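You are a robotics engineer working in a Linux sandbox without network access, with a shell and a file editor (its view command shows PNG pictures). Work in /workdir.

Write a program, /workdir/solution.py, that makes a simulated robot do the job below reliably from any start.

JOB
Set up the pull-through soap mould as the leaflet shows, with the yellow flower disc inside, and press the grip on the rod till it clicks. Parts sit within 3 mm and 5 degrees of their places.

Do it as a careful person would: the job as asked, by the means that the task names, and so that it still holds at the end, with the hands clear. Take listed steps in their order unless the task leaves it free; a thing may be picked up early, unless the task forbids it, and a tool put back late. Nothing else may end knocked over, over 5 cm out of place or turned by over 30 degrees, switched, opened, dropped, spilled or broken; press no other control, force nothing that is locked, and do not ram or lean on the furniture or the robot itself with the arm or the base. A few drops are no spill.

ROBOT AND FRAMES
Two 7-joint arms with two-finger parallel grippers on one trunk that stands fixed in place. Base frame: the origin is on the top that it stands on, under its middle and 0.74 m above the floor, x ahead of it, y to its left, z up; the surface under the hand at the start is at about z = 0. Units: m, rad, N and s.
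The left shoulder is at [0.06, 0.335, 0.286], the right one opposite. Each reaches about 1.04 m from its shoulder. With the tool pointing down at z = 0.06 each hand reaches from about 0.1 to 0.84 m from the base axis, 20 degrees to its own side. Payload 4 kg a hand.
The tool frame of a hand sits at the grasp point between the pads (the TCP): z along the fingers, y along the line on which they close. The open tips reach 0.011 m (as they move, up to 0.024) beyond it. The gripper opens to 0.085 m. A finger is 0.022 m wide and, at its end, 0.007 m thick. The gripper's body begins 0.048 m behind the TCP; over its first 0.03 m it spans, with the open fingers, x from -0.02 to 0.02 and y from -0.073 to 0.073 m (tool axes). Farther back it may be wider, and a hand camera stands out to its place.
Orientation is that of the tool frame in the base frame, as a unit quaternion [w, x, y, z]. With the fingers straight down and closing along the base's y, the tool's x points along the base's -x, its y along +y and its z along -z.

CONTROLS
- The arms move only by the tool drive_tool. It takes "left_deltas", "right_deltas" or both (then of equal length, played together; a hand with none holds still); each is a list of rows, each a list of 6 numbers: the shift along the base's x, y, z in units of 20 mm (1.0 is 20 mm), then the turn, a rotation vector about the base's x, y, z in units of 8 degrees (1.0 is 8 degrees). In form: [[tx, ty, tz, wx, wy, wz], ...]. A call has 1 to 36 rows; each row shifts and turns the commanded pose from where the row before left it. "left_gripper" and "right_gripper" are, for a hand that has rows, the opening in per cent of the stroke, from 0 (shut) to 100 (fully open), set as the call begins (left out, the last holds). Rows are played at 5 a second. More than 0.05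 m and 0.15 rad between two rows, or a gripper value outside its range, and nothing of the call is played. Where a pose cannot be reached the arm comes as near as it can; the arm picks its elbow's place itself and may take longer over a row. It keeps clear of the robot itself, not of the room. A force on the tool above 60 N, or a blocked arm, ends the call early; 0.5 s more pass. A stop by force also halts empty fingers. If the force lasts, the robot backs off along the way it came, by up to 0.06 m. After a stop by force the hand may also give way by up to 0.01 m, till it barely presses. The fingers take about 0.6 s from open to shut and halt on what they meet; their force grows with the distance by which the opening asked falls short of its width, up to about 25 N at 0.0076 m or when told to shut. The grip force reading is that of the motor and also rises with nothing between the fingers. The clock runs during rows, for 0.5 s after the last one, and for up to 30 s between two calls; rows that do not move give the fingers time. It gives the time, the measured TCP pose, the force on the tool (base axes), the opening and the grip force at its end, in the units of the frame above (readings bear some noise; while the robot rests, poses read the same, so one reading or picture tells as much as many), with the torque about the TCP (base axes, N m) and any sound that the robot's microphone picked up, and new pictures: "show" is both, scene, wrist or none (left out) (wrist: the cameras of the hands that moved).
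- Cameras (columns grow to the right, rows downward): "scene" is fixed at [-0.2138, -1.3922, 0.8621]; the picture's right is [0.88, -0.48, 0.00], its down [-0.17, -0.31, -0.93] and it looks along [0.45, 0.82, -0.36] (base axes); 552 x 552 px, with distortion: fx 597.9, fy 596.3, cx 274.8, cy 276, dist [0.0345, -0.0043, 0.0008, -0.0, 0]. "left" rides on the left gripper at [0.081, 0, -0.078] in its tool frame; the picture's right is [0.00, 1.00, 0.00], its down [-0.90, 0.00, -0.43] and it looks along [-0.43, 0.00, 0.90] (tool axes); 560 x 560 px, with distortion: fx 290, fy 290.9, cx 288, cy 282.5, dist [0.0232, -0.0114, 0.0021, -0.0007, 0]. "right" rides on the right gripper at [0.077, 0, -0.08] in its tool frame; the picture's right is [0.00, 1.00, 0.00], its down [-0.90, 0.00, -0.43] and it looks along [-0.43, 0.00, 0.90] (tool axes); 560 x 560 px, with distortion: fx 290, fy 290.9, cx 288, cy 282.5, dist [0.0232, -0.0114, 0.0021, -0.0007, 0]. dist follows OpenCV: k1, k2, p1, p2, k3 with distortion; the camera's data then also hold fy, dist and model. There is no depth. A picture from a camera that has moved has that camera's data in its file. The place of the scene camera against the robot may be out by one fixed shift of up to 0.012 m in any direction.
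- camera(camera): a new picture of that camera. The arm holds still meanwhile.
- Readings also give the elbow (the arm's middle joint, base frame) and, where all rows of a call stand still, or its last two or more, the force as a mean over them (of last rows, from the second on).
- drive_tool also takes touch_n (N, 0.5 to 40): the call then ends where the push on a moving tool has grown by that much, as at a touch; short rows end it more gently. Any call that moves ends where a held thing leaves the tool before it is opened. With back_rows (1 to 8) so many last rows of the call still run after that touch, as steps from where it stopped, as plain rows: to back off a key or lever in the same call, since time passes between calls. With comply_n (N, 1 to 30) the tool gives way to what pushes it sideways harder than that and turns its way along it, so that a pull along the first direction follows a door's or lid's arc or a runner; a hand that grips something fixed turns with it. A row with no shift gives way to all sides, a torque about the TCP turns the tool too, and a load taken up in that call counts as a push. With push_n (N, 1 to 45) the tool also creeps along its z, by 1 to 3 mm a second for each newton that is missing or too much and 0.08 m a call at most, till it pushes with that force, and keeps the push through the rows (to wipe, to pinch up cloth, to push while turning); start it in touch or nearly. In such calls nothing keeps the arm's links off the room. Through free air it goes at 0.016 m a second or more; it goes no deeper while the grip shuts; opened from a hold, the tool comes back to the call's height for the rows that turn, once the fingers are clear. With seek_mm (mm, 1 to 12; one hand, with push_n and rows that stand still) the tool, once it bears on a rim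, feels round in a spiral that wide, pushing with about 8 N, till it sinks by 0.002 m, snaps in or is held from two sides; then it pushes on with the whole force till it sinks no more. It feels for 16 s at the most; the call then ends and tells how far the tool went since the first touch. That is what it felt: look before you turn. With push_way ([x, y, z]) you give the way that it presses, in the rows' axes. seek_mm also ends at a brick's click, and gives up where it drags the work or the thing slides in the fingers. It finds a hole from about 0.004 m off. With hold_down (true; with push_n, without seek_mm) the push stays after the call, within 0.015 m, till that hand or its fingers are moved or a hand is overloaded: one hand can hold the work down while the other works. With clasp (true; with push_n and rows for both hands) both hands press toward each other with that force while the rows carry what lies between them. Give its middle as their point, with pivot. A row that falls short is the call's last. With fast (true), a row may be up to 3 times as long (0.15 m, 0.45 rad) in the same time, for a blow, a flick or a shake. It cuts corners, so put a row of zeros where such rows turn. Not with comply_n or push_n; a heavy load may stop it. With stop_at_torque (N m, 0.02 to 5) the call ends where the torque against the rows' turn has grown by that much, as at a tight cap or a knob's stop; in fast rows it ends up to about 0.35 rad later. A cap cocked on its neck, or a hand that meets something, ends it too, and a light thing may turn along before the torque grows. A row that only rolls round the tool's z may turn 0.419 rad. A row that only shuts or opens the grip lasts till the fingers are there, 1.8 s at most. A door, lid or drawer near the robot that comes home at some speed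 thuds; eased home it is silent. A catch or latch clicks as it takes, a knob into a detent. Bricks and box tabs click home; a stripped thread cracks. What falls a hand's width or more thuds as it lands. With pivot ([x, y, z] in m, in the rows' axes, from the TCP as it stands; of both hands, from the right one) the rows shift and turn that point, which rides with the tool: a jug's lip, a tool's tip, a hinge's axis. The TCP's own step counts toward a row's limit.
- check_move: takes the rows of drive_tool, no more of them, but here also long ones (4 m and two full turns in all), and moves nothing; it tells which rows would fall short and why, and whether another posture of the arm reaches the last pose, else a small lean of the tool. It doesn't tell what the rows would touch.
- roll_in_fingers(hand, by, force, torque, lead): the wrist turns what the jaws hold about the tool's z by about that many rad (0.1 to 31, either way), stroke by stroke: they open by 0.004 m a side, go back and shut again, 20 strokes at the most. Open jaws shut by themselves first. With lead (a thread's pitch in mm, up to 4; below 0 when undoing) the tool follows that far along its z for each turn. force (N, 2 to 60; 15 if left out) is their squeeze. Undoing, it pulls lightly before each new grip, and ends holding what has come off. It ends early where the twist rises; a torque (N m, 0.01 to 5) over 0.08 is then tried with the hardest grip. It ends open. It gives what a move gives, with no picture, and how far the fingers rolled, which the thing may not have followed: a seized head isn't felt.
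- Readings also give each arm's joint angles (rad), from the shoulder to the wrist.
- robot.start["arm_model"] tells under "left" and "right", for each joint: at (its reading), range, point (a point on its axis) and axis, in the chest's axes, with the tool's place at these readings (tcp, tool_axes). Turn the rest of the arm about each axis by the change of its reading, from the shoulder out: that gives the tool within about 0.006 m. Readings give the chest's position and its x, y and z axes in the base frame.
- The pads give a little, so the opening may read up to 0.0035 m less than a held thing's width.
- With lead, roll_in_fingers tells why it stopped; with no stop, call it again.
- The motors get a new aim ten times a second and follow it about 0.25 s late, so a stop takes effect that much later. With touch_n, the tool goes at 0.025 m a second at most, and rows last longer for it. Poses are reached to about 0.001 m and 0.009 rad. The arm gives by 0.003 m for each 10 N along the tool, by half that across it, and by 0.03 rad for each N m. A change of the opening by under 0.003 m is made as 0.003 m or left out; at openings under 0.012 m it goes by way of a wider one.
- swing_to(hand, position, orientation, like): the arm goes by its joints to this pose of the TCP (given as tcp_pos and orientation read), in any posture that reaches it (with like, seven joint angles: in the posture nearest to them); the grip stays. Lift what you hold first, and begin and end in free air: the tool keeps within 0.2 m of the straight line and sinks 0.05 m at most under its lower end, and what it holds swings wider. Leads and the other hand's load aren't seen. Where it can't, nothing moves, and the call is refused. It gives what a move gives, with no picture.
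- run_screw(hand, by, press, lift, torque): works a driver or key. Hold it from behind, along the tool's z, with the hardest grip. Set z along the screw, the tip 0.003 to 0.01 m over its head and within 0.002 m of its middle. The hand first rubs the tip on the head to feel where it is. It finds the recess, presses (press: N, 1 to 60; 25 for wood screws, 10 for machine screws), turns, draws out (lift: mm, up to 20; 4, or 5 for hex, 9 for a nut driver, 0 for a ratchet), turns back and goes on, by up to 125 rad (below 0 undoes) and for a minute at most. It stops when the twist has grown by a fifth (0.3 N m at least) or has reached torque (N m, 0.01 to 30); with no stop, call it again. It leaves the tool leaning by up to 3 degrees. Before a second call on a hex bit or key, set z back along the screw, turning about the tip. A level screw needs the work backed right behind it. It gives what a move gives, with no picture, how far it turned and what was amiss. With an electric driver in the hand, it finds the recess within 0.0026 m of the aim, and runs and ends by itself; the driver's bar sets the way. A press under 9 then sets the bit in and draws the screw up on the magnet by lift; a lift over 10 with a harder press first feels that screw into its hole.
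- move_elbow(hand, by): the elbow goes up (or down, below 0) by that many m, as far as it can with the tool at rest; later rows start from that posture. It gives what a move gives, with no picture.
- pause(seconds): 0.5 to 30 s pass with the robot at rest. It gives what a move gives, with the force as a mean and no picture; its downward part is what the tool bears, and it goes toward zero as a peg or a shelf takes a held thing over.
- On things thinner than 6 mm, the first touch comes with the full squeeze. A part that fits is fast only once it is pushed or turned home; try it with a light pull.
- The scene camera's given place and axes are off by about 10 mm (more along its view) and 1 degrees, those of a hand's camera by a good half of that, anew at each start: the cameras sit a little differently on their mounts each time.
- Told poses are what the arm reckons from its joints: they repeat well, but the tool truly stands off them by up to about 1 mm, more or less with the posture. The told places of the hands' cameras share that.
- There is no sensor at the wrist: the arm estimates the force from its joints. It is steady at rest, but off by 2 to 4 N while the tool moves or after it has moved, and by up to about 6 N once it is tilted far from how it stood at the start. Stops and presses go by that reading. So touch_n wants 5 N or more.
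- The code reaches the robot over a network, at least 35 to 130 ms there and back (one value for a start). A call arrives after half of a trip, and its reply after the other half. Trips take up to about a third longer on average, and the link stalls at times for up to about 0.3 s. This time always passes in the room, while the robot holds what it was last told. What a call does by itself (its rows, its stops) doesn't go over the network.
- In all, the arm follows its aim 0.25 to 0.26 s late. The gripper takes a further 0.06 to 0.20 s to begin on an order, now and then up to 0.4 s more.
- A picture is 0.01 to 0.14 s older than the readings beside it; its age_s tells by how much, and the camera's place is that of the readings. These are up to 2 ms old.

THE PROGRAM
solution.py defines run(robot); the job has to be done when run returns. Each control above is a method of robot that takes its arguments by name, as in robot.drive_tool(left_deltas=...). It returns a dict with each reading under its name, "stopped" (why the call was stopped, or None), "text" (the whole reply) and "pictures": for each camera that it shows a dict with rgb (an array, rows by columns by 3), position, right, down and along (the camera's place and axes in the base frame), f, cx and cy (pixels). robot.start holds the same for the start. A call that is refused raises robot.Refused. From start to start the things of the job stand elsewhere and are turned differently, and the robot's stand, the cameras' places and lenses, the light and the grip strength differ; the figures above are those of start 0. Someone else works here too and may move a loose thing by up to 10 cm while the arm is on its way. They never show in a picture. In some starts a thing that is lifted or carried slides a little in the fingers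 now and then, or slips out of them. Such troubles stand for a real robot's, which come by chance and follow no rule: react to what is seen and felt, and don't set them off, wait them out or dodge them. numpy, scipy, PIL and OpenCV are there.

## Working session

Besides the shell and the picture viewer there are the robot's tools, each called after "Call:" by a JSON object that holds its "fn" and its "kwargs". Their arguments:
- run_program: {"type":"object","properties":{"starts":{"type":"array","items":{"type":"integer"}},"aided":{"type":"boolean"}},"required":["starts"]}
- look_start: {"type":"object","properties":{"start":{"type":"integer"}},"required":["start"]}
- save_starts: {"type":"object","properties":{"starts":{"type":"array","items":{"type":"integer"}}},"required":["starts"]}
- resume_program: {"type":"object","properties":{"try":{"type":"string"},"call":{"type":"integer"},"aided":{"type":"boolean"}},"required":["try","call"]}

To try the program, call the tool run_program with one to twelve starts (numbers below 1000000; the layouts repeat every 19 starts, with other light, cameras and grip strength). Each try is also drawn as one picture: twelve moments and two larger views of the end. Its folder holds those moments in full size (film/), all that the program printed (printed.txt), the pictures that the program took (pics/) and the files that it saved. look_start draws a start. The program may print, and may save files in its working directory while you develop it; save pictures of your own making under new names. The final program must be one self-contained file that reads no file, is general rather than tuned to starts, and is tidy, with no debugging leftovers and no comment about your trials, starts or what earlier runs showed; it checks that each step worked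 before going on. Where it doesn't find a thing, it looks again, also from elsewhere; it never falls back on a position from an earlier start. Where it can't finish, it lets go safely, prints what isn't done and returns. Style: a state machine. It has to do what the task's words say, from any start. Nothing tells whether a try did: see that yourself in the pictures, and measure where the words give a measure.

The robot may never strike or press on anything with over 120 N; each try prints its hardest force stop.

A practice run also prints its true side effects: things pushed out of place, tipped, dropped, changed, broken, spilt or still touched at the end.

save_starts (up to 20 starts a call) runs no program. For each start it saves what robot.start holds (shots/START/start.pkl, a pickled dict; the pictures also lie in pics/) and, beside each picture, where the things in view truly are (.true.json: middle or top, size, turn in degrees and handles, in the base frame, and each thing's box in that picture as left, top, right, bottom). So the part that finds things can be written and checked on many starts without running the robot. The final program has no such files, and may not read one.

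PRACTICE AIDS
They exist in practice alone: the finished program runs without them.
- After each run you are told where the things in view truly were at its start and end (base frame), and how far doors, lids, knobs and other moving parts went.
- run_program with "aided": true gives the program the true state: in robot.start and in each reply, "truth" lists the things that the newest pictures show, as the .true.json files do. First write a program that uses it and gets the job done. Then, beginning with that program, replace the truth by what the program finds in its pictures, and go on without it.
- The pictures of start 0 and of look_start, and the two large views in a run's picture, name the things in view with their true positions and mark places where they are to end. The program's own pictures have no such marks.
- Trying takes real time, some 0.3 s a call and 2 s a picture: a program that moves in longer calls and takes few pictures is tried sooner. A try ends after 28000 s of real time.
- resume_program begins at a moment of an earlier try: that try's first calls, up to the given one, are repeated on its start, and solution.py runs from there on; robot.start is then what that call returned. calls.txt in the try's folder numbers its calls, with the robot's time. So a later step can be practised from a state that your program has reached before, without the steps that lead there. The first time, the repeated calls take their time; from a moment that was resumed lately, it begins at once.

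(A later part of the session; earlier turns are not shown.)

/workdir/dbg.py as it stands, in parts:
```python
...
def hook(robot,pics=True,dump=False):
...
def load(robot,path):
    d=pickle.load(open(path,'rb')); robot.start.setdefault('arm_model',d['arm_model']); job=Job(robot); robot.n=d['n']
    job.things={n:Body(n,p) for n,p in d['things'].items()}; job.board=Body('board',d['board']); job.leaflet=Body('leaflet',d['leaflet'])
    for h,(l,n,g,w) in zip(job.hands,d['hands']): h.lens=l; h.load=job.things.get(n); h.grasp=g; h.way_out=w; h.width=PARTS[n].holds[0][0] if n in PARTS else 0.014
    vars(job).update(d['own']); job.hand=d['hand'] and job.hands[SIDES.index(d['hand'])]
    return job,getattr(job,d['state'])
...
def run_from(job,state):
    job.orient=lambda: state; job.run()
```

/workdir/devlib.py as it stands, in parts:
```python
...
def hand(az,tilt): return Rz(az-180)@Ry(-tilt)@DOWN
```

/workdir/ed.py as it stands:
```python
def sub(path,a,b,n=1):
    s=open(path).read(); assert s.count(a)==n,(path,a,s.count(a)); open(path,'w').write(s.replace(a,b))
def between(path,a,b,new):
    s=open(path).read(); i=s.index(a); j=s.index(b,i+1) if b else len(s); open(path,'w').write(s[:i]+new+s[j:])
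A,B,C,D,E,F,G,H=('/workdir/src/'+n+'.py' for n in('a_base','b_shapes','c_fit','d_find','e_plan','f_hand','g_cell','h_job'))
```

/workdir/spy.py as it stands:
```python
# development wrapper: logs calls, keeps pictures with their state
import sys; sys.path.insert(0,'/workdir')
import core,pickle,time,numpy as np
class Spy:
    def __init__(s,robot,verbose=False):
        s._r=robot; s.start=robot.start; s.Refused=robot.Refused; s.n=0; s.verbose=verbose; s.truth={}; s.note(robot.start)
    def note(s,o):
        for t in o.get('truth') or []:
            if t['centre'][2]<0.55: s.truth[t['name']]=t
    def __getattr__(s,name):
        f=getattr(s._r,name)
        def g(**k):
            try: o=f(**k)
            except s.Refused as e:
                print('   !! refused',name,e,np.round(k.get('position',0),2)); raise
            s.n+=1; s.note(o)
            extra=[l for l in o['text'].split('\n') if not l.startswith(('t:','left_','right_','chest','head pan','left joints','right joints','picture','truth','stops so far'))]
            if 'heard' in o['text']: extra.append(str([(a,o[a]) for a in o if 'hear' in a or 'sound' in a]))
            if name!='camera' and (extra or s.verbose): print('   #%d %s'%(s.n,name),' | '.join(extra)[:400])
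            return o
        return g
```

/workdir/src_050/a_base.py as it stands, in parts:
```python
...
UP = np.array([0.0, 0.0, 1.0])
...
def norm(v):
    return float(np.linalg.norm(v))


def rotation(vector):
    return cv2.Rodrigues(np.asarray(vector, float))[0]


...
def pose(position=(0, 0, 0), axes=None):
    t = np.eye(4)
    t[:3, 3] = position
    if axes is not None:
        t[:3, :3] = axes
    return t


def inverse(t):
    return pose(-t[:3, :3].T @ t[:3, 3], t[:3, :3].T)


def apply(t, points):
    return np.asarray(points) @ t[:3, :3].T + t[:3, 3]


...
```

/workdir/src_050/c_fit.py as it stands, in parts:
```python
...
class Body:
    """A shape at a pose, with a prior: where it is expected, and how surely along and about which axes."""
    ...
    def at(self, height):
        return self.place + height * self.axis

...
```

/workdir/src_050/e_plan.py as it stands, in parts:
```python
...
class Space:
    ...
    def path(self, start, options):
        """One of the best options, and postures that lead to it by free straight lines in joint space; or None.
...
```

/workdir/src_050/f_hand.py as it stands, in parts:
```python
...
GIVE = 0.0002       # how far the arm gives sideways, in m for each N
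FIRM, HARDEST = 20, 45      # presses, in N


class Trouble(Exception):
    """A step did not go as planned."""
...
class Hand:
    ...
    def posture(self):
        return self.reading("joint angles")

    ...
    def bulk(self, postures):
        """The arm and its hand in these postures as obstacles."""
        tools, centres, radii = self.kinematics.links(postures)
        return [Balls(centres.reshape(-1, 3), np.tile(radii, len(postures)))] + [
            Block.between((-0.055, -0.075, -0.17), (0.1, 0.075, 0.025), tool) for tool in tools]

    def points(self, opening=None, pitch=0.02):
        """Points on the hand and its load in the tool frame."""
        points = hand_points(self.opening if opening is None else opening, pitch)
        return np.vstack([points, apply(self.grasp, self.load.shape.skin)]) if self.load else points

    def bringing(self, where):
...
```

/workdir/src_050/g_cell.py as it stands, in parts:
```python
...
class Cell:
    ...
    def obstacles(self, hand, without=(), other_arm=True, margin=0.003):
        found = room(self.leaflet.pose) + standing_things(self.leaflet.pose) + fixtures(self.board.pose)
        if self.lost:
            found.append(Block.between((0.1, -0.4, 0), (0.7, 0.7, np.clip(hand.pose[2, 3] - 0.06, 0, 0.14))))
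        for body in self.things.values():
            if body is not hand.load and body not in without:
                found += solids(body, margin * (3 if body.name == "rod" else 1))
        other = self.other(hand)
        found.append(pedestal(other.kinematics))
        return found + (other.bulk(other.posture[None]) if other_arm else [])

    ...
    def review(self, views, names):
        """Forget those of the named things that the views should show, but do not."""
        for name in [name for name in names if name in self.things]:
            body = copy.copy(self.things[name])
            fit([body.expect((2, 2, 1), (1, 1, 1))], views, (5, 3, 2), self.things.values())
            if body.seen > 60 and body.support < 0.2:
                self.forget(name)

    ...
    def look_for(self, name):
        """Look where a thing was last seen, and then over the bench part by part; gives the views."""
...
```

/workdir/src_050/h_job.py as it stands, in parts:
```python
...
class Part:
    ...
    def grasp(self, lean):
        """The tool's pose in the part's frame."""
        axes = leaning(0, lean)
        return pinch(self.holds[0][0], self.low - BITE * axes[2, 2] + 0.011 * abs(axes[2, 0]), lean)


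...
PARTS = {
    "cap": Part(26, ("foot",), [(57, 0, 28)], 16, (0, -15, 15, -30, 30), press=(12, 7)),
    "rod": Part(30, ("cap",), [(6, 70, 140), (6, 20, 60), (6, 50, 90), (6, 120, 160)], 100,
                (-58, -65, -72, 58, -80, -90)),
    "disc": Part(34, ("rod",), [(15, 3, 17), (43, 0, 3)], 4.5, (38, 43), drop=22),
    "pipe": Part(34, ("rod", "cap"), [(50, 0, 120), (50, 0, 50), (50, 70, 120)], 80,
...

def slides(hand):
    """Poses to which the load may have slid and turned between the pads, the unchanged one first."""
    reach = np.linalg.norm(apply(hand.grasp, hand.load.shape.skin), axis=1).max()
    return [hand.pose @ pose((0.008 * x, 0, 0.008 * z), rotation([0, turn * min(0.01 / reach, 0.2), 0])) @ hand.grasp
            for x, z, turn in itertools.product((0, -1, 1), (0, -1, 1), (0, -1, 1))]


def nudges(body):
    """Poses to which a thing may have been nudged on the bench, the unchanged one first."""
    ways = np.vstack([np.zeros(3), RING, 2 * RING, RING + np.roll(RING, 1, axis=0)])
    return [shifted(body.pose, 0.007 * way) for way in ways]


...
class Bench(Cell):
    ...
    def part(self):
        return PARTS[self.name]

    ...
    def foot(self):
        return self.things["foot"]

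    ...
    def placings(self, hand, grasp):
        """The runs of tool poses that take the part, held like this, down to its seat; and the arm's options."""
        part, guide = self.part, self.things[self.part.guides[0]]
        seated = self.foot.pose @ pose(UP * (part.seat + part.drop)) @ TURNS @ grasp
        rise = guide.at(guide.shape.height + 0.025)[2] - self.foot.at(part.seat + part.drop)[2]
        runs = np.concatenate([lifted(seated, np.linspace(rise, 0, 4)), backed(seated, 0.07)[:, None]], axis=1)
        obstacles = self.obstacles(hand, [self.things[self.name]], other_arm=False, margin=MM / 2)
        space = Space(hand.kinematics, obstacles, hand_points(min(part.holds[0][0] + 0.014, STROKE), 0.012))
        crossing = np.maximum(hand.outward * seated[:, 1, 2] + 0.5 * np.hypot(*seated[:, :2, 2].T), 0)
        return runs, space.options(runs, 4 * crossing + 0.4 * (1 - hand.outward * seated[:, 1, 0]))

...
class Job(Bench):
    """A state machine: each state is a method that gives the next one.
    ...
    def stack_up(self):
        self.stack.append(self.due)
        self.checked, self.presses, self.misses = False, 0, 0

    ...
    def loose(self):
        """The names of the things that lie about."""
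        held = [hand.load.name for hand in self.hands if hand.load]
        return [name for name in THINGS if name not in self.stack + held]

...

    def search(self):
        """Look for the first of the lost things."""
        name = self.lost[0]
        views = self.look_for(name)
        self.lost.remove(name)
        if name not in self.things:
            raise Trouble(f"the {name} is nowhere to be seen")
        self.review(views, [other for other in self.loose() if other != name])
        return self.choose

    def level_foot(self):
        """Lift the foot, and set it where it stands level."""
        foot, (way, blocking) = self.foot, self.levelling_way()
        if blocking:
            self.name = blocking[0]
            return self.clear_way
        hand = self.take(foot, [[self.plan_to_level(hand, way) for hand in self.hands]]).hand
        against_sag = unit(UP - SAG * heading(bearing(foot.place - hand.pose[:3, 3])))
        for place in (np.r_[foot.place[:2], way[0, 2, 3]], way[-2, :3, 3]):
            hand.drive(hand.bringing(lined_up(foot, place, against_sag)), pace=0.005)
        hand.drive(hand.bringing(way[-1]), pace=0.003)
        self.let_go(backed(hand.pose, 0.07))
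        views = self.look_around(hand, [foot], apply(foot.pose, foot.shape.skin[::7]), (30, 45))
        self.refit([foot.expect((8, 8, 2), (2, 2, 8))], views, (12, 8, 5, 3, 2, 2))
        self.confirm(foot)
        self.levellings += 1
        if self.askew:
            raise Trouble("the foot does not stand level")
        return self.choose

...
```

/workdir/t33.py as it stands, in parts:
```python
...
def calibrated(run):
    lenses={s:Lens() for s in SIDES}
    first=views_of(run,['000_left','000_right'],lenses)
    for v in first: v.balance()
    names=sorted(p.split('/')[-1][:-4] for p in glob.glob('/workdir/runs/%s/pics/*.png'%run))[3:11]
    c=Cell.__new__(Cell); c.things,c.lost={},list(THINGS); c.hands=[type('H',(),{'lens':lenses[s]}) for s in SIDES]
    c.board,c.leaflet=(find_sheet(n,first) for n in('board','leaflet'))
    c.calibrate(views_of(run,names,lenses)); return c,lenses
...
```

```bash
cd /workdir && cat mock.py; echo ------; cat fuzz.py; echo -----; cat t42.py; cat build.py
```

```text
# kinematic stand-in for the robot: exercises the planning without pictures
import sys; sys.path.insert(0,'/workdir')
import core,pickle,json,time,functools
from core import *
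from dv import NAMES
np.set_printoptions(suppress=True,linewidth=200,precision=3)
class Mock:
    class Refused(Exception): pass
    def __init__(s,layout):
        s.start=pickle.load(open('/workdir/shots/%d/start.pkl'%layout,'rb')); s.n=0; s.t=0
        s.k={h:Kinematics(s.start,h) for h in SIDES}; s.q={h:np.array(s.start[h+'_joint angles']) for h in SIDES}; s.o={h:0.085 for h in SIDES}; s.width=0.02; s.job=None; s.worst=[]
        s.start.update(s.reply())
    def tool(s,h): return s.k[h].forward(s.q[h][None])[0][0]
    def reply(s,stopped=None):
        d={'stopped':stopped,'text':'','t':s.t}; s.n+=1
        for h in SIDES:
            t=s.tool(h); d[h+'_tcp_pos']=t[:3,3]; d[h+'_orientation']=np.roll(Rotation.from_matrix(t[:3,:3]).as_quat(),1); d[h+'_joint angles']=s.q[h]; d[h+'_opening']=s.o[h]; d[h+'_force']=np.zeros(3); d[h+'_torque']=np.zeros(3)
        return d
    def swing_to(s,hand,position,orientation,like):
        s.t+=1.5+np.abs(s.q[hand]-like).max(); s.q[hand]=np.array(like); return s.reply()
    def pause(s,seconds): s.t+=seconds; return s.reply()
    def drive_tool(s,**k):
        for h in SIDES:
            if h+'_deltas' not in k: continue
            t=s.tool(h)
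            if h+'_gripper' in k: s.o[h]=k[h+'_gripper']*0.00085 or s.width
            for r in k[h+'_deltas']:
                t=pose(t[:3,3]+np.array(r[:3])*0.02,rotation(np.radians(8*np.array(r[3:])))@t[:3,:3]); q,ok=s.k[h].follow(s.q[h][None],t[None]); s.q[h]=q[0]; s.t+=0.2
                if not ok[0] or s.k[h].slack(q[0])<0: print('   !! out of range',h,q[0]); break
        s.t+=0.6
        return s.reply()
REFS={int(r['path'].split('start')[1].split('/')[0])%19:r for r in pickle.load(open('/workdir/refs.pkl','rb'))}
def fake_among(body,trials,views,others,**k): body.pose=trials[0]; body.support=1
core.fit_among=fake_among; core.fit_ends=lambda *a: None
class Dry(Job):
    def __init__(s,layout):
        super().__init__(Mock(layout)); s.layout=layout; s.poses=dict(REFS[layout]['poses']); s.robot.job=s
        for t in json.load(open('/workdir/shots/%d/pics/000_scene.true.json'%layout))['things']:
            n=NAMES.get(t['name'])
            if n=='pipe' and t['tilt']>45:
                R=about('z',t['yaw'])@about('y',90); s.poses[n]=pose(np.array(t['centre'])-R[:,2]*0.06,R)
    def find_sheets(s):
        s.board,s.leaflet=(Body(n,s.poses[n]) for n in('board','leaflet'))
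        for h in s.hands: h.drive(shifted(h.pose,[-0.05,0,0]),pace=0.02)
        return True
    def calibrate(s,views): s.things={n:Body(n,s.poses[n]) for n in THINGS}; s.lost=[]
    def look(s,hand): return None
    def refit(s,bodies,views,*a):
        for b in bodies: b.support=1
    def review(s,*a): pass
    def approach(s,body,groups):
        r=super().approach(body,groups); s.robot.width=r[0].width; return r
    def take(s,body,groups):
        try: return super().take(body,groups)
        finally: s.robot.width=0
    def forget(s,name):
        if name in s.things: s.poses[name]=s.things[name].pose
        super().forget(name)
    def look_for(s,name):
        b=Body(name,s.poses[name]); t=b.tilt; rests=0
        rest={'disc':0 if t<80 else 135 if t<160 else 180,'collar':0 if t<78 else 90 if t<110 else 180,'cap':0 if t<60 else 90 if t<115 else 180,'spout':0 if t<12 else 63 if t<130 else 180,'grip':0 if t<30 else 82 if t<140 else 180}.get(name,90)
        s.things[name]=s.lay(name,b.middle,bearing(b.axis),rest); print('   settled',name,round(t),'->',rest,b.middle); return []
    def lay(s,name,xy,yaw,tilt):
        b=Body(name,pose(axes=about('z',yaw)@about('y',tilt)))
        inside=(s.board.shape.plate[1,:2]-np.abs(apply(inverse(s.board.pose),np.r_[xy[:2],0])[:2])).min()
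        b.pose=shifted(b.pose,np.r_[xy[:2]-b.middle[:2],BOARD_TOP*(inside>0)-b.lowest]); return b
_path=Space.path
def checked_path(self,start,options):
    r=_path(self,start,options)
    if r:
        q=np.vstack([np.linspace(a,b,30) for a,b in zip(r[1],r[1][1:])]); m=self.rooms(q); k=m.min(axis=0).argmin()
        if m.min()<0.0: print('tight %.0f mm obstacle %d/%d at %d/%d'%(m.min()*1000,k%(len(self.obstacles)+2),len(self.obstacles),m[:,k].argmin(),len(q)))
    return r
Space.path=checked_path
def timed(job,verbose=True):
    log=[]
    for st in 'orient level_foot clear_way fetch carry aim seat press inspect recover finish give_up set_aside'.split():
        if not hasattr(job,st): continue
        def wrap(f):
            @functools.wraps(f)
            def g():
                t=time.process_time(); n=job.robot.n
                try: return f()
                finally: log.append('%s/%s/%s %.0fs'%(f.__name__,job.name,job.hand and job.hand.side[0],time.process_time()-t))
            return g
        setattr(job,st,wrap(getattr(job,st)))
    return log
def one(layout):
    import io
    out=io.StringIO()
    with contextlib.redirect_stdout(out):
        job=Dry(layout); log=timed(job); t=time.process_time(); job.run()
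    lines=[l for l in out.getvalue().split('\n') if l and not l.startswith(('RESULT','   '))]
    return '%d: seated %d cpu %.0f t %.0f calls %d hands %s | %s | slow %s'%(layout,len(job.stack),time.process_time()-t,job.robot.t,job.robot.n,''.join(l.split('/')[2][0] for l in log if l.startswith('seat')),' ; '.join(dict.fromkeys(lines)),[l for l in log if float(l.split()[-1][:-1])>12])
if __name__=='__main__':
    from multiprocessing import Pool
    for o in Pool(2).imap(one,[int(a) for a in sys.argv[1:]] or range(19)): print(o,flush=True)
------
from mock import *
import io,traceback
def case(seed):
    rng=np.random.default_rng(seed); out=io.StringIO(); k=rng.choice([0.5,1,3]); res='';
    with contextlib.redirect_stdout(out):
        job=Dry(seed%19); r=job.robot; log=timed(job)
        sw,dr,rf,lf,rv=r.swing_to,r.drive_tool,job.refit,job.look_for,job.review
        def slip(side):
            h=job.hands[SIDES.index(side)]
            return h.load and rng.random()<0.02*k
        def swing_to(**a):
            if r.n>3000: raise RuntimeError('endless')
            u=rng.random()
            if u<0.05*k: raise r.Refused('no way')
            if u>1-0.004*k: return r.reply('stopped: force')
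            o=sw(**a)
            if slip(a['hand']): o['stopped']='the held thing left the tool'; r.o[a['hand']]=0
            return o
        def drive_tool(**a):
            if r.n>3000: raise RuntimeError('endless')
            side='left' if 'left_deltas' in a else 'right'; u=rng.random()
            if u<0.002*k: raise r.Refused('bad')
            if u>1-0.004*k: return r.reply('stopped: force')
            if 'touch_n' in a and rng.random()<0.03*k: return r.reply('the force changed by as much as was asked')
            o=dr(**a)
            if job.name=='grip' and 'grip' in job.stack and len(a[side+'_deltas'])==1: o['heard']='snap'
            if slip(side): o['stopped']='the held thing left the tool'; r.o[side]=0
            return o
        def refit(bodies,views,*a):
            for b in bodies: b.support=1 if rng.random()>0.02*k else 0.05
        def look_for(name):
            if rng.random()<0.15*k: return []
            if name=='foot':
                job.things[name]=Body(name,lined_up(Body(name,job.poses[name]),[*job.poses[name][:2,3],BOARD_TOP],UP)); return []
            p=job.poses[name]
            if 'foot' in job.things and norm((Body(name,p).middle-job.foot.place)[:2])<0.12: job.poses[name]=REFS[job.layout]['poses'][name]
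            return lf(name)
        def review(views,names):
            for n in names:
                if n in job.things and rng.random()<0.005*k: job.forget(n)
        r.swing_to,r.drive_tool,job.refit,job.look_for,job.review=swing_to,drive_tool,refit,look_for,review
        def among(body,trials,views,others,**k): body.pose=trials[0]; body.support=1 if rng.random()>0.02*k else 0.05
        core.fit_among=among
        t=time.process_time()
        try: job.run()
        except Exception: res='CRASH '+' | '.join(traceback.format_exc().split('\n')[-9:])
    lines=[l for l in out.getvalue().split('\n') if l and not l.startswith(('   ','tight'))]
    return '%d k%.1f troubles %d calls %d cpu %.0f: %s %s'%(seed,k,len(lines)-1,r.n,time.process_time()-t,lines[-1][:70] if 'set up' in lines[-1] else lines[-3:],res)
if __name__=='__main__':
    from multiprocessing import Pool
    for o in Pool(2).imap(case,range(int(sys.argv[1]),int(sys.argv[2]))): print(o,flush=True)
-----
from mock import *
import io
def case(L):
    out=io.StringIO(); R=[]
    with contextlib.redirect_stdout(out):
        j=Dry(L); sa=Hand.swing_along
        def swing_along(h,path):
            if h.load:
                q=np.vstack([np.linspace(a,b,15) for a,b in zip(path,path[1:])]); p=apply(h.kinematics.forward(q)[0]@h.grasp,UP*h.load.shape.height/2) if 0 else (h.kinematics.forward(q)[0]@h.grasp@pose(UP*h.load.shape.height/2))[:,:3,3]
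                R.append('%s%d L%.0f/%.0f z%.0f/%.0f o%.0f'%(h.load.name,len(path)-1,100*np.linalg.norm(np.diff(p,axis=0),axis=1).sum(),100*norm(p[-1]-p[0]),100*p[:,2].max(),100*max(p[0,2],p[-1,2]),max(0,-100*j.inside_board(p).min())))
            return sa(h,path)
        Hand.swing_along=swing_along
        dr=j.robot.drive_tool
        def drive_tool(**a):
            o=dr(**a)
            if j.name=='grip' and 'grip' in j.stack: o['heard']='snap'
            return o
        j.robot.drive_tool=drive_tool
        t=time.process_time(); j.run(); Hand.swing_along=sa
    return '%2d %s  [%s] %.0fs'%(L,' | '.join(R),'; '.join(l[:50] for l in out.getvalue().split('\n') if l and not l.startswith(('   ','The mould'))),time.process_time()-t)
if __name__=='__main__':
    from multiprocessing import Pool
    for o in Pool(2).imap(case,range(19)): print(o,flush=True)
import glob,sys
src=''.join(open(f).read() for f in sorted(glob.glob('/workdir/src/*.py')))
open('/workdir/core.py','w').write(src)
if len(sys.argv)>1: open('/workdir/solution.py','w').write(src)
```

```bash
cd /workdir && export OMP_NUM_THREADS=1 OPENBLAS_NUM_THREADS=1 && cat > /tmp/e1.py <<'EOF'
from ed import *
sub(F,'''FIRM, HARDEST = 20, 45      # presses, in N
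''','''FIRM, HARDEST = 20, 45      # presses, in N
RUN_DOWN = {"pipe": 0.03}   # the room that is kept under a part which may run down between the pads
''')
sub(F,'''        return np.vstack([points, apply(self.grasp, self.load.shape.skin)]) if self.load else points
''','''        if not self.load:
            return points
        shape, run = self.load.shape, RUN_DOWN.get(self.load.name, 0)
        return np.vstack([points, apply(self.grasp, shape.skin - UP * run * (1 - shape.skin[:, 2:] / shape.height))])
''')
between(H,'def slides(hand):','\n\ndef nudges','''def slides(hand):
    """Poses to which the load may have slid and turned between the pads, the unchanged one first."""
    tool, shape = hand.pose, hand.load.shape
    reach = np.linalg.norm(apply(hand.grasp, shape.skin), axis=1).max()
    shifts = [(0.008 * x, 0, 0.008 * z) for x, z in itertools.product((0, -1, 1), repeat=2)]
    shifts += [-run * hand.grasp[:3, 2] for run in np.arange(0.016, min(shape.height / 2.5, 0.05), 0.008)]
    return [tool @ pose(shift, rotation([0, turn * min(0.01 / reach, 0.2), 0])) @ hand.grasp
            for shift, turn in itertools.product(shifts, (0, -1, 1))]
''')
sub(H,'''        rise = guide.at(guide.shape.height + 0.025)[2] - self.foot.at(part.seat + part.drop)[2]
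''','''        arrival = guide.at(guide.shape.height + 0.025 + RUN_DOWN.get(self.name, 0))
        rise = arrival[2] - self.foot.at(part.seat + part.drop)[2]
''')
sub(H,'''        if self.lost:
            return self.search
        if self.stack and not self.checked:
            return self.inspect
''','''        if self.stack and not self.checked and "foot" in self.things:
            return self.inspect
        if self.lost:
            return self.search
''')
between(H,'    def search(self):','    def level_foot','''    def search(self):
        """Look for the first of the lost things; the next part may also have gone into the mould."""
        name = self.lost[0]
        views = self.look_for(name)
        self.lost.remove(name)
        if name not in self.things:
            if name == self.due and "foot" in self.things:
                self.things[name] = Body(name, self.foot.pose @ pose(UP * PARTS[name].seat))
                self.stack_up()
            raise Trouble(f"the {name} does not show on the bench")
        self.review(views, [other for other in self.loose() if other != name])
        return self.choose

''')
EOF
python3 /tmp/e1.py && python3 build.py && ls runs/050_start137/pics | grep png | sed -n 50,75p | tr '\n' ' '; ls runs/050_start137/film; cat dbg.py | head -80
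```

```text
251_left.png 253_left.png 262_left.png 265_left.png 269_left.png 277_left.png 281_left.png 285_left.png 287_left.png 293_left.png 296_left.png 298_left.png 302_left.png 304_left.png 306_left.png 309_left.png 311_left.png 320_left.png 322_left.png 326_left.png 330_left.png 334_left.png 341_left.png 343_left.png 347_left.png 349_left.png 00_0s.png
01_89s.png
02_133s.png
03_230s.png
04_328s.png
05_507s.png
06_709s.png
07_1036s.png
08_1214s.png
09_1504s.png
10_1768s.png
11_2113s.png
# development hooks: overlays and state dumps
import sys; sys.path.insert(0,'/workdir')
import core
from core import *
from spy import Spy
from dv import draw,NAMES
import pickle,time,functools
np.set_printoptions(suppress=True,linewidth=200)
N=[0]
def mm(v): return (np.asarray(v)*1000).round(1).tolist()
def hook(robot,pics=True,dump=False):
    def report(tag,job,bodies,before,views):
        N[0]+=1
        s='  %s%d #%d'%(tag,N[0],robot.n)
        for b,p in zip(bodies,before):
            t=next((t for n,t in robot.truth.items() if NAMES.get(n)==b.name),None)
            s+=' | %s d%s %.1f° t%.1f s%.2f/%d'%(b.name,mm(b.middle-apply(p,UP*b.shape.height/2)),angle(b.axis,p[:3,2]),b.tilt,b.support,b.seen)
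            if t: s+=' err%s T%d'%(mm(b.middle-t['centre']),t['tilt'])
        print(s.replace(', ',' '))
        if pics and tag=='fit':
            c=bodies[0].at(0.01) if len(bodies)<2 or bodies[0].name!='foot' else bodies[1].at(bodies[1].shape.height*.7)
            for i,v in enumerate(views):
                im=draw(v,list(bodies),float(np.clip(norm(v.pose[:3,3]-c)*12,1.0,3)),c,others=list(job.things.values()))
                cv2.imwrite('fit%03d_%d.jpg'%(N[0],i),im)
            if dump: pickle.dump(dict(views=[light(v) for v in views],names=[b.name for b in bodies],before=before,things={n:b.pose for n,b in job.things.items()},truth=dict(robot.truth)),open('fit%03d.pkl'%N[0],'wb'))
    orig=Job.refit
    def refit(self,bodies,views,*a,**k):
        before=[b.pose.copy() for b in bodies]; r=orig(self,bodies,views,*a,**k); report('fit',self,bodies,before,views); return r
    Job.refit=refit
    fa=core.fit_among
    def fit_among(body,trials,views,others,**k):
        fa(body,trials,views,others,**k); report('among',None,[body],[trials[0]],views)
    core.fit_among=fit_among
    t0=time.time()
    for st in STATES:
        def wrap(f):
            @functools.wraps(f)
            def g(self):
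                save(self,'s%04d'%robot.n,f.__name__)
                print('== %s %s %s #%d t%.0f real %.0f'%(f.__name__,self.name,self.hand and self.hand.side,robot.n,self.hands[0].readings['t'],time.time()-t0))
                return f(self)
            return g
        if hasattr(Job,st): setattr(Job,st,wrap(getattr(Job,st)))
STATES='orient search level_foot clear_way fetch carry aim seat press inspect recover finish give_up set_aside'.split()
def light(v):
    v=copy.copy(v); v.image=v.image.astype(np.uint8); v.likenesses={}; v.tint=v.brightness=v.grid=None; v.lens=copy.copy(v.lens); return v
def heavy(v):
    v.image=v.image.astype(np.float32); logs=np.log(cv2.GaussianBlur(v.image,(0,0),0.8)+8)
    v.tint,v.brightness=logs[...,::2]-logs[...,1:2],logs.mean(axis=2); v.grid=np.mgrid[2:560:4,2:560:4][::-1].reshape(2,-1).T; return v
def save(job,name,state):
    if job.board is None: return
    own={k:v for k,v in vars(job).items() if k not in('robot','hands','things','board','leaflet','hand') and not callable(v)}
    pickle.dump(dict(things={n:b.pose for n,b in job.things.items()},board=job.board.pose,leaflet=job.leaflet.pose,own=own,state=state,hand=job.hand and job.hand.side,
        hands=[(h.lens,h.load and h.load.name,h.grasp,h.way_out) for h in job.hands],n=job.robot.n,readings={k:v for k,v in job.hands[0].readings.items() if k not in('pictures','truth')},arm_model=job.robot.start['arm_model']),open(name+'.pkl','wb'))
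def load(robot,path):
    d=pickle.load(open(path,'rb')); robot.start.setdefault('arm_model',d['arm_model']); job=Job(robot); robot.n=d['n']
    job.things={n:Body(n,p) for n,p in d['things'].items()}; job.board=Body('board',d['board']); job.leaflet=Body('leaflet',d['leaflet'])
    for h,(l,n,g,w) in zip(job.hands,d['hands']): h.lens=l; h.load=job.things.get(n); h.grasp=g; h.way_out=w; h.width=PARTS[n].holds[0][0] if n in PARTS else 0.014
    vars(job).update(d['own']); job.hand=d['hand'] and job.hands[SIDES.index(d['hand'])]
    return job,getattr(job,d['state'])
def quiet(f):
    # keeps the log in a file so that the tool's reply stays short
    def g(robot):
        out=sys.stdout
        with open('log.txt','w',buffering=1) as sys.stdout:
            try: f(robot)
            finally: sys.stdout=out
        L=open('log.txt').read().split('\n'); print('\n'.join(l[:150] for l in L if l and not l.startswith((' ','==','RESULT'))))
    return g
def run_from(job,state):
    job.orient=lambda: state; job.run()
```

```bash
cd /workdir && export OMP_NUM_THREADS=1 OPENBLAS_NUM_THREADS=1 && cat > t44.py <<'EOF'
from t33 import *
run=sys.argv[1]
c,lenses=calibrated(run)
pickle.dump((lenses,{n:b.pose for n,b in c.things.items()},c.board.pose,c.leaflet.pose),open('/workdir/cal_%s.pkl'%run,'wb')); print(c.things['foot'].place)
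EOF
python3 t44.py 050_start137
cat > dev_137.py <<'EOF'
import sys; sys.path.insert(0,'/workdir')
from dbg import *
@quiet
def run(robot):
    robot=Spy(robot); hook(robot,dump=True)
    robot.start.setdefault('arm_model',pickle.load(open('/workdir/shots/4/start.pkl','rb'))['arm_model'])
    lenses,poses,board,leaflet=pickle.load(open('/workdir/cal_050_start137.pkl','rb'))
    job=Job(robot); job.lost=[]
    job.things={n:Body(n,p) for n,p in poses.items()}; job.board=Body('board',board); job.leaflet=Body('leaflet',leaflet)
    for h in job.hands: h.lens=lenses[h.side]
    job.stack=['cap','rod','disc']; job.height=3
    for n in job.stack: job.things[n].pose=job.foot.pose@pose(UP*PARTS[n].seat)
    h=job.hand=job.hands[1]; job.name='pipe'
    state=job.choose
    if h.opening<0.06:
        h.load=job.things['pipe']; h.width=0.05; h.load.pose=job.foot.pose@pose(UP*0.241); h.grasp=inverse(h.pose)@h.load.pose
        h.way_out=[h.pose]; job.swept=h.bulk(h.posture[None]); job.attempts=1; state=job.aim
    run_from(job,state)
EOF
cat spy.py; ls runs/050_start137/; ls runs/050_start137/pics | grep png | sed -n 28,50p | tr '\n' ' '; grep -n "arm_model" src/*.py
```

```text
[0.2206 0.0849 0.0092]
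# development wrapper: logs calls, keeps pictures with their state
import sys; sys.path.insert(0,'/workdir')
import core,pickle,time,numpy as np
class Spy:
    def __init__(s,robot,verbose=False):
        s._r=robot; s.start=robot.start; s.Refused=robot.Refused; s.n=0; s.verbose=verbose; s.truth={}; s.note(robot.start)
    def note(s,o):
        for t in o.get('truth') or []:
            if t['centre'][2]<0.55: s.truth[t['name']]=t
    def __getattr__(s,name):
        f=getattr(s._r,name)
        def g(**k):
            try: o=f(**k)
            except s.Refused as e:
                print('   !! refused',name,e,np.round(k.get('position',0),2)); raise
            s.n+=1; s.note(o)
            extra=[l for l in o['text'].split('\n') if not l.startswith(('t:','left_','right_','chest','head pan','left joints','right joints','picture','truth','stops so far'))]
            if 'heard' in o['text']: extra.append(str([(a,o[a]) for a in o if 'hear' in a or 'sound' in a]))
            if name!='camera' and (extra or s.verbose): print('   #%d %s'%(s.n,name),' | '.join(extra)[:400])
            return o
        return g
calls.txt
film
film.png
pics
printed.txt
solution.py
128_right.png 130_right.png 132_right.png 140_left.png 144_left.png 145_right.png 163_right.png 167_right.png 172_right.png 174_right.png 176_right.png 184_left.png 188_left.png 189_right.png 200_left.png 205_left.png 206_right.png 218_left.png 222_left.png 223_right.png 240_left.png 242_left.png 251_left.png src/a_base.py:145:        model = start["arm_model"][side]
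```

Call:
{"fn": "save_starts", "kwargs": {"starts": [137]}}

```text
shots/137: start.pkl, pics/000_scene.true.json, pics/000_right.true.json, pics/000_left.true.json
```

```bash
cd /workdir && sed -i 's#shots/4/start.pkl#shots/137/start.pkl#' dev_137.py && cp dev_137.py solution.py && sed -n 140,185p src/a_base.py
```

```text
class Kinematics:
    """Forward and inverse kinematics of one arm, for many postures at a time."""

    def __init__(self, start, side):
        model = start["arm_model"][side]
        chest = pose(start["chest position"], np.array(start["chest axes"]).T)
        self.rest = np.array(model["at"])
        self.limits = np.array(model["range"])
        self.points = apply(chest, model["point"])
        self.axes = unit(np.array(model["axis"]) @ chest[:3, :3].T)
        self.tool = chest @ pose(model["tcp"], Rotation.from_matrix(np.array(model["tool_axes"]).T).as_matrix())
        self.skew = np.array([np.cross(np.eye(3), a) for a in self.axes])
        tool, points, axes = (a[0] for a in self.forward(np.zeros((1, 7))))
        self.shoulder = np.r_[points[0, :2], points[1, 2]]
        self.lengths = np.diff([points[1, 2], points[3, 2], points[5, 2], tool[2, 3]])
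        self.signs = np.sign(np.r_[axes[::2, 2], axes[1::2, 1]])[[0, 4, 1, 5, 2, 6, 3]]
        self.zero_axes = tool[:3, :3]

    def forward(self, q):
        """Tool poses, and a point and the axis of each joint."""
        d = (q - self.rest)[:, :, None, None]
        turns = np.eye(3) + np.sin(d) * self.skew + (1 - np.cos(d)) * (self.skew @ self.skew)
        r, t = np.broadcast_to(np.eye(3), (len(q), 3, 3)), np.zeros((len(q), 3))
        points, axes = np.empty((len(q), 7, 3)), np.empty((len(q), 7, 3))
        for i in range(7):
            points[:, i], axes[:, i] = r @ self.points[i] + t, r @ self.axes[i]
            r = r @ turns[:, i]
            t = points[:, i] - r @ self.points[i]
        tool = np.tile(np.eye(4), (len(q), 1, 1))
        tool[:, :3, :3], tool[:, :3, 3] = r @ self.tool[:3, :3], r @ self.tool[:3, 3] + t
        return tool, points, axes

    def follow(self, q, goals, rounds=4):
        """Postures at the goals by the least joint motion, as the arm itself moves."""
        for _ in range(rounds):
            tool, points, axes = self.forward(q)
            turn = Rotation.from_matrix(goals[:, :3, :3] @ tool[:, :3, :3].transpose(0, 2, 1)).as_rotvec()
            error = np.hstack([goals[:, :3, 3] - tool[:, :3, 3], turn])
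            jt = np.concatenate([np.cross(axes, tool[:, None, :3, 3] - points), axes], axis=2)
            q = q + (jt @ np.linalg.solve(jt.transpose(0, 2, 1) @ jt + 1e-5 * np.eye(6), error[..., None]))[..., 0]
        return q, np.abs(error).max(axis=1) < 0.002

    def slack(self, q):
        """The least distance of any joint from the ends of its range."""
        return np.minimum(q - self.limits[:, 0], self.limits[:, 1] - q).min(axis=-1)
```

Call:
{"fn": "resume_program", "kwargs": {"try": "050_start137", "call": 153}}

```text
start 137: the program crashed; ended at 346 s after 0 calls; force stops 0; side effects: wj column pipe is still touched; picture: runs/052_start137/film.png
truly, at the start (base frame, m): column mould foot middle [0.22, 0.085, 0.028], turned -90.0 degrees; mould end cap middle [0.347, 0.055, 0.023], turned -169.0 degrees; pull rod middle [0.374, -0.093, 0.032], turned 0.0 degrees; flower pattern disc middle [0.203, 0.262, 0.018], turned -112.0 degrees; mould pipe middle [0.37, 0.347, 0.069], turned -99.0 degrees; guide collar middle [0.292, -0.095, 0.018], turned 144.0 degrees; pouring spout middle [0.112, -0.038, 0.018], turned -63.0 degrees; rod grip middle [0.349, 0.132, 0.022], turned 49.0 degrees; leaflet middle [0.524, 0.081, 0.133], turned -89.0 degrees; wheel pattern disc middle [0.235, 0.332, 0.018], turned -90.0 degrees; star pattern disc middle [0.235, 0.188, 0.018], turned -90.0 degrees; column mould kit board middle [0.28, 0.085, 0.018], turned -90.0 degrees
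truly, at the end (base frame, m): column mould foot middle [0.22, 0.085, 0.028], turned -90.0 degrees; mould end cap middle [0.22, 0.086, 0.049], turned -168.0 degrees; pull rod middle [0.155, 0.037, 0.052], turned 121.0 degrees; flower pattern disc middle [0.204, 0.071, 0.072], turned -19.0 degrees; mould pipe middle [0.218, 0.087, 0.274], turned -55.0 degrees; guide collar middle [0.292, -0.095, 0.018], turned 144.0 degrees; pouring spout middle [0.116, -0.043, 0.019], turned -67.0 degrees; rod grip middle [0.349, 0.132, 0.022], turned 48.0 degrees; column mould kit board middle [0.28, 0.085, 0.018], turned -90.0 degrees; star pattern disc middle [0.235, 0.188, 0.018], turned -90.0 degrees; wheel pattern disc middle [0.235, 0.332, 0.018], turned -90.0 degrees; leaflet middle [0.524, 0.081, 0.133], turned -89.0 degrees
Traceback (most recent call last):
  File "/workdir/dbg.py", line 66, in g
    try: f(robot)
         ~^^^^^^^
  File "solution.py", line 16, in run
    h.load=job.things['pipe']; h.width=0.05; h.load.pose=job.foot.pose@pose(UP*0.241); h.grasp=inverse(h.pose)@h.load.pose
           ~~~~~~~~~~^^^^^^^^
KeyError: 'pipe'
```

```bash
cd /workdir && sed -i "s#    job.things={n:Body(n,p) for n,p in poses.items()};#    poses['pipe']=pose((0.37,0.347,0.009)); print(list(poses)); job.things={n:Body(n,p) for n,p in poses.items()};#" dev_137.py && cp dev_137.py solution.py
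```

```text
(no output)
```

Call:
{"fn": "resume_program", "kwargs": {"try": "050_start137", "call": 153}}

```text
start 137: the program ran to its end; ended at 1481 s after 422 calls; force stops 0; side effects: none; picture: runs/053_start137/film.png
truly, at the start (base frame, m): column mould foot middle [0.22, 0.085, 0.028], turned -90.0 degrees; mould end cap middle [0.347, 0.055, 0.023], turned -169.0 degrees; pull rod middle [0.374, -0.093, 0.032], turned 0.0 degrees; flower pattern disc middle [0.203, 0.262, 0.018], turned -112.0 degrees; mould pipe middle [0.37, 0.347, 0.069], turned -99.0 degrees; guide collar middle [0.292, -0.095, 0.018], turned 144.0 degrees; pouring spout middle [0.112, -0.038, 0.018], turned -63.0 degrees; rod grip middle [0.349, 0.132, 0.022], turned 49.0 degrees; leaflet middle [0.524, 0.081, 0.133], turned -89.0 degrees; wheel pattern disc middle [0.235, 0.332, 0.018], turned -90.0 degrees; star pattern disc middle [0.235, 0.188, 0.018], turned -90.0 degrees; column mould kit board middle [0.28, 0.085, 0.018], turned -90.0 degrees
truly, at the end (base frame, m): column mould foot middle [0.22, 0.085, 0.028], turned -90.0 degrees; mould end cap middle [0.22, 0.086, 0.049], turned -168.0 degrees; pull rod middle [0.361, 0.466, 0.019], turned -11.0 degrees; flower pattern disc middle [0.36, 0.453, 0.021], turned -2.0 degrees; mould pipe middle [0.322, -0.332, 0.025], turned 150.0 degrees; guide collar middle [0.292, -0.095, 0.018], turned 144.0 degrees; pouring spout middle [0.127, -0.072, 0.019], turned -54.0 degrees; rod grip middle [0.349, 0.132, 0.022], turned 48.0 degrees; wheel pattern disc middle [0.235, 0.332, 0.018], turned -90.0 degrees; star pattern disc middle [0.235, 0.188, 0.018], turned -90.0 degrees
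['foot', 'cap', 'spout', 'disc', 'star', 'wheel', 'collar', 'grip', 'rod', 'pipe']
aim (pipe): the rod is not where it was
inspect (disc): the disc does not show in the mould
inspect (disc): the disc does not show in the mould
inspect (rod): the rod does not show in the mould
inspect (rod): the rod does not show in the mould
search (cap): the disc does not show on the bench
inspect (rod): the rod does not sit in its place
inspect (rod): the rod does not sit in its place
search (rod): the disc does not show on the bench
inspect (rod): the rod does not sit in its place
inspect (rod): the rod does not sit in its place
search (rod): the disc does not show on the bench
seat (rod): the rod caught on the cap
seat (rod): the rod caught on the cap
Not done: the rod, disc, pipe, collar, spout, grip.
```

```bash
cd /workdir && cut -c1-200 runs/053_start137/log.txt | head -150
```

```text
['foot', 'cap', 'spout', 'disc', 'star', 'wheel', 'collar', 'grip', 'rod', 'pipe']
== aim pipe right #0 t346 real 0
  among1 #7 | pipe d[-0.2 1.8 -35.6] 0.3° t0.4 s0.51/579
  among2 #7 | rod d[-2.4 -0.1 -0.2] 1.0° t1.2 s0.18/199
  fit3 #7 | pipe d[-0.6 0.3 0.7] 0.2° t0.2 s0.38/283 | rod d[0.0 0.3 0.1] 0.1° t1.2 s0.18/199
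aim (pipe): the rod is not where it was
== recover pipe right #7 t360 real 24
== inspect pipe right #14 t374 real 41
  fit4 #22 | foot d[0.3 0.1 -0.3] 0.0° t0.2 s0.63/569
  among5 #22 | rod d[-0.8 -0.2 -0.1] 0.4° t0.3 s0.16/274
  among6 #22 | disc d[1.0 1.0 -0.3] 0.0° t0.2 s0.10/194
  fit7 #22 | foot d[0.1 -0.1 0.1] 0.0° t0.2 s0.64/567 | disc d[-0.3 -0.6 -0.1] 0.0° t0.2 s0.11/195 | rod d[0.3 -0.3 0.0] 0.0° t0.3 s0.15/273
inspect (disc): the disc does not show in the mould
== recover disc right #22 t417 real 104
== inspect disc right #27 t427 real 116
  fit8 #32 | foot d[-0.3 0.1 -0.2] 0.1° t0.1 s0.65/569
  among9 #32 | rod d[0.8 -0.4 -0.2] 0.5° t0.4 s0.15/259
  among10 #32 | disc d[1.4 0.9 1.2] 0.1° t0.2 s0.13/179
  fit11 #32 | foot d[-0.4 -0.1 0.1] 0.0° t0.1 s0.64/571 | disc d[-0.3 -0.4 -0.5] 0.0° t0.2 s0.13/176 | rod d[0.0 -0.4 0.1] 0.2° t0.6 s0.14/255
inspect (disc): the disc does not show in the mould
== recover disc right #32 t447 real 143
== inspect disc right #37 t460 real 158
  fit12 #42 | foot d[0.4 -0.2 -0.3] 0.2° t0.1 s0.58/555
  among13 #42 | rod d[-3.4 -1.1 26.2] 0.2° t0.3 s0.21/294
  fit14 #42 | foot d[0.6 0.3 -0.0] 0.0° t0.1 s0.58/557 | rod d[1.0 -0.1 0.1] 0.4° t0.1 s0.20/294
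inspect (rod): the rod does not show in the mould
== recover rod right #42 t477 real 181
== inspect rod right #46 t483 real 187
  fit15 #52 | foot d[-0.6 -0.1 0.1] 0.1° t0.2 s0.62/622
  among16 #52 | rod d[-2.7 0.4 14.8] 0.6° t0.7 s0.21/336
  fit17 #52 | foot d[0.4 -0.0 -0.0] 0.0° t0.2 s0.62/631 | rod d[0.8 -0.1 -0.3] 0.5° t0.3 s0.19/335
inspect (rod): the rod does not show in the mould
== recover rod right #52 t501 real 212
== inspect rod right #57 t508 real 221
  fit18 #63 | foot d[-0.7 0.7 0.5] 0.3° t0.2 s0.54/794
  among19 #63 | cap d[0.5 0.3 0.6] 0.5° t0.5 s0.50/382
  fit20 #63 | foot d[0.0 -0.1 0.0] 0.0° t0.2 s0.55/781 | cap d[-0.0 0.0 -0.6] 0.1° t0.5 s0.50/382
== search cap right #63 t519 real 238
search (cap): the disc does not show on the bench
== recover cap right #98 t653 real 418
== search cap right #105 t676 real 447
== search cap right #112 t705 real 493
== set_aside rod right #120 t745 real 546
== recover rod right #128 t767 real 574
== search rod right #132 t771 real 577
== fetch rod right #138 t783 real 590
  fit21 #145 | rod d[-0.4 -0.2 0.0] 0.4° t115.2 s0.73/150
  fit22 #147 | rod d[0.5 -0.5 0.1] 0.1° t115.2 s0.58/208
  fit23 #149 | rod d[-0.5 0.4 0.2] 0.3° t115.0 s0.71/246
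== carry rod left #152 t813 real 618
== aim rod left #155 t826 real 641
  among24 #160 | rod d[0.7 -0.1 0.9] 0.6° t0.5 s0.58/397
  fit25 #160 | cap d[-0.3 0.8 -0.3] 0.4° t0.1 s0.58/319
  fit26 #160 | rod d[0.1 -0.4 0.2] 0.3° t0.9 s0.51/229 | cap d[0.2 -0.2 0.1] 0.1° t0.2 s0.44/318
== seat rod left #164 t844 real 671
== inspect rod left #168 t851 real 681
  fit27 #180 | foot d[0.1 -0.5 -0.4] 0.2° t0.1 s0.64/555
  among28 #180 | rod d[0.4 0.9 23.3] 0.1° t0.1 s0.59/292
  fit29 #180 | foot d[-0.3 0.0 0.2] 0.1° t0.1 s0.62/555 | rod d[0.6 -0.5 -0.2] 0.0° t0.1 s0.59/292
inspect (rod): the rod does not sit in its place
== recover rod left #180 t886 real 710
== inspect rod left #184 t890 real 713
  fit30 #190 | foot d[0.3 -0.1 -0.5] 0.2° t0.2 s0.65/554
  among31 #190 | rod d[0.3 0.7 22.7] 0.2° t0.1 s0.63/292
  fit32 #190 | foot d[-0.2 0.1 0.2] 0.0° t0.2 s0.62/556 | rod d[0.5 -0.4 -0.1] 0.0° t0.2 s0.62/292
inspect (rod): the rod does not sit in its place
== recover rod left #190 t901 real 724
== search rod left #194 t905 real 727
search (rod): the disc does not show on the bench
== recover rod left #242 t1067 real 853
== fetch rod left #246 t1071 real 856
  fit33 #256 | rod d[1.6 -0.0 -0.0] 0.1° t0.2 s0.53/166
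  fit34 #258 | rod d[0.1 0.0 -0.0] 0.1° t0.1 s0.49/218
  fit35 #260 | rod d[-0.1 -0.0 -0.0] 0.2° t0.0 s0.51/261
== carry rod right #263 t1112 real 892
== aim rod right #264 t1113 real 895
  among36 #272 | rod d[-0.1 2.5 -23.0] 1.1° t0.9 s0.57/442
  fit37 #272 | cap d[-0.0 -0.3 0.1] 0.4° t0.3 s0.49/287
  fit38 #272 | rod d[-0.3 -0.6 -0.8] 0.2° t0.7 s0.47/286 | cap d[0.4 1.5 0.4] 0.2° t0.1 s0.45/292
== seat rod right #276 t1140 real 940
== inspect rod right #280 t1147 real 947
  fit39 #286 | foot d[0.6 1.0 -0.1] 0.2° t0.1 s0.54/625
  among40 #286 | rod d[-0.3 -0.2 17.4] 0.1° t0.2 s0.64/312
  fit41 #286 | foot d[-0.1 -0.0 0.0] 0.1° t0.1 s0.53/629 | rod d[-0.1 -0.3 0.1] 0.0° t0.2 s0.64/312
inspect (rod): the rod does not sit in its place
== recover rod right #286 t1169 real 966
== inspect rod right #290 t1173 real 968
  fit42 #295 | foot d[0.2 0.2 0.1] 0.2° t0.2 s0.51/579
  among43 #295 | rod d[-0.0 -0.1 16.9] 0.1° t0.1 s0.58/307
  fit44 #295 | foot d[-0.1 -0.2 0.1] 0.0° t0.2 s0.52/578 | rod d[0.0 -0.2 -0.1] 0.0° t0.1 s0.58/307
inspect (rod): the rod does not sit in its place
== recover rod right #295 t1186 real 980
== search rod right #299 t1190 real 982
search (rod): the disc does not show on the bench
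== recover rod right #351 t1334 real 1100
== fetch rod right #362 t1356 real 1113
  fit45 #367 | rod d[0.4 -1.2 -0.1] 0.2° t0.3 s0.67/224
  fit46 #369 | rod d[-0.2 0.1 0.0] 0.1° t0.4 s0.56/321
  fit47 #371 | rod d[-0.1 -0.2 0.0] 0.1° t0.3 s0.62/296
== carry rod right #374 t1381 real 1133
== aim rod right #375 t1382 real 1135
  among48 #382 | rod d[0.2 0.1 0.5] 0.4° t0.2 s0.53/495
  fit49 #382 | cap d[-1.0 -1.0 -0.1] 0.3° t0.4 s0.54/296
  fit50 #382 | rod d[0.6 0.8 -0.1] 0.8° t0.6 s0.59/234 | cap d[0.2 0.2 0.1] 0.2° t0.3 s0.49/298
== seat rod right #386 t1398 real 1158
   #387 drive_tool stopped in row 5 (right hand): the force on the tool changed by as much as was asked; the commanded pose now lies on the row's line, as far along as the tool got
seat (rod): the rod caught on the cap
== recover rod right #387 t1400 real 1160
== carry rod right #396 t1413 real 1175
== aim rod right #397 t1415 real 1177
  among51 #405 | rod d[0.3 -0.6 -0.1] 0.5° t0.5 s0.51/488
  fit52 #405 | cap d[0.3 -0.2 0.2] 0.1° t0.2 s0.50/328
  fit53 #405 | rod d[-0.2 -0.1 -0.0] 0.1° t0.6 s0.58/248 | cap d[-0.0 0.2 -0.0] 0.1° t0.2 s0.49/328
== seat rod right #409 t1440 real 1210
   #410 drive_tool stopped in row 5 (right hand): the force on the tool changed by as much as was asked; the commanded pose now lies on the row's line, as far along as the tool got
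seat (rod): the rod caught on the cap
== give_up rod right #410 t1442 real 1212
Not done: the rod, disc, pipe, collar, spout, grip.
```

View /workdir/runs/053_start137/film.png

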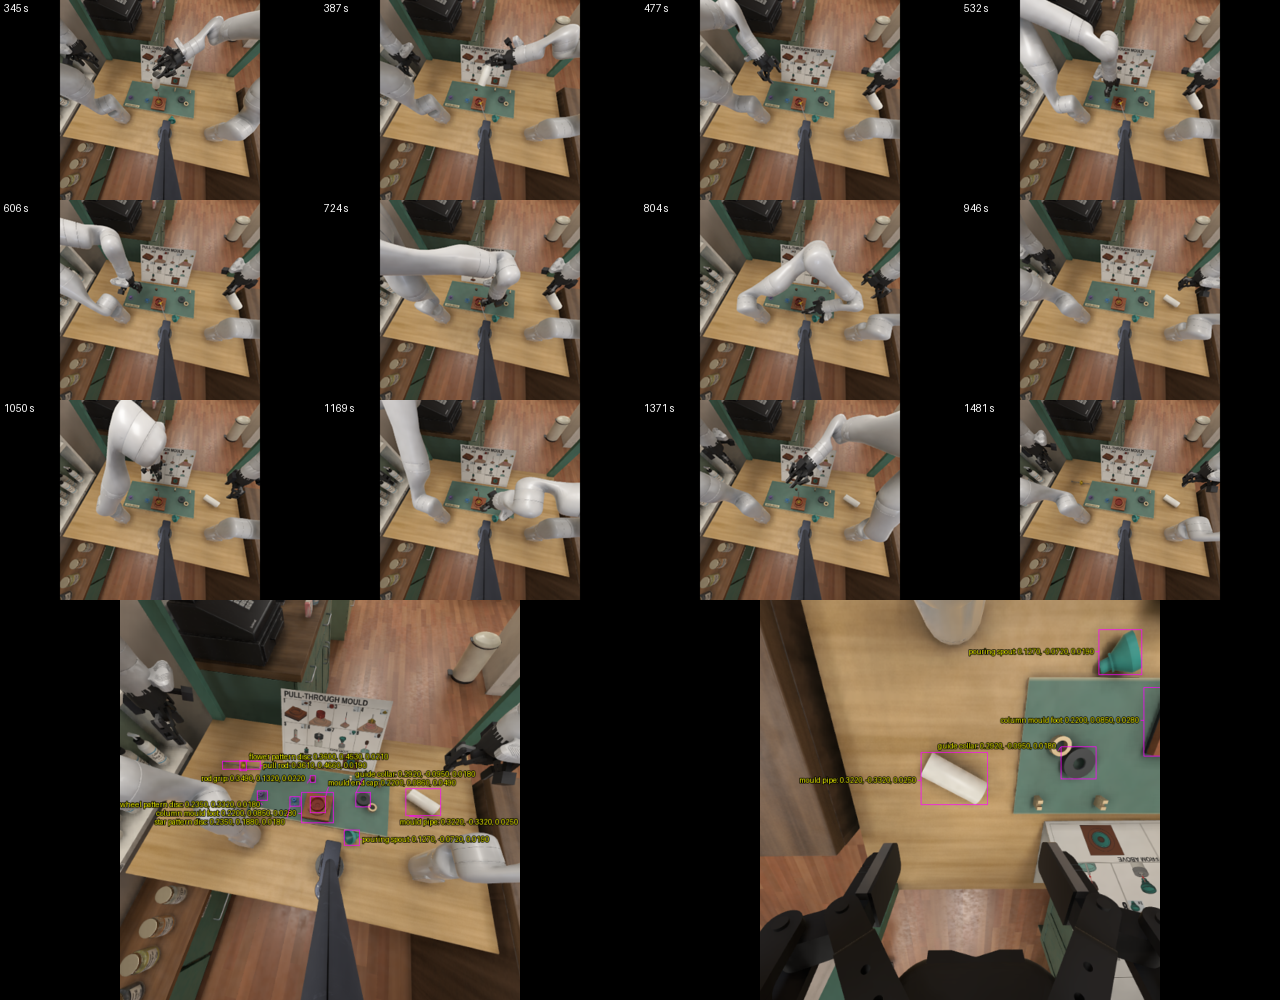

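```bash
cd /workdir/runs/053_start137 && python3 -c "
import cv2,numpy as np
ims=[cv2.resize(cv2.imread(n),(460,460)) for n in ('fit029_0.jpg','fit029_1.jpg','fit026_0.jpg','fit050_0.jpg','fit050_1.jpg','fit021_0.jpg')]
cv2.imwrite('/tmp/v.png',np.vstack([np.hstack(ims[:3]),np.hstack(ims[3:])]))"
```

```text
(no output)
```

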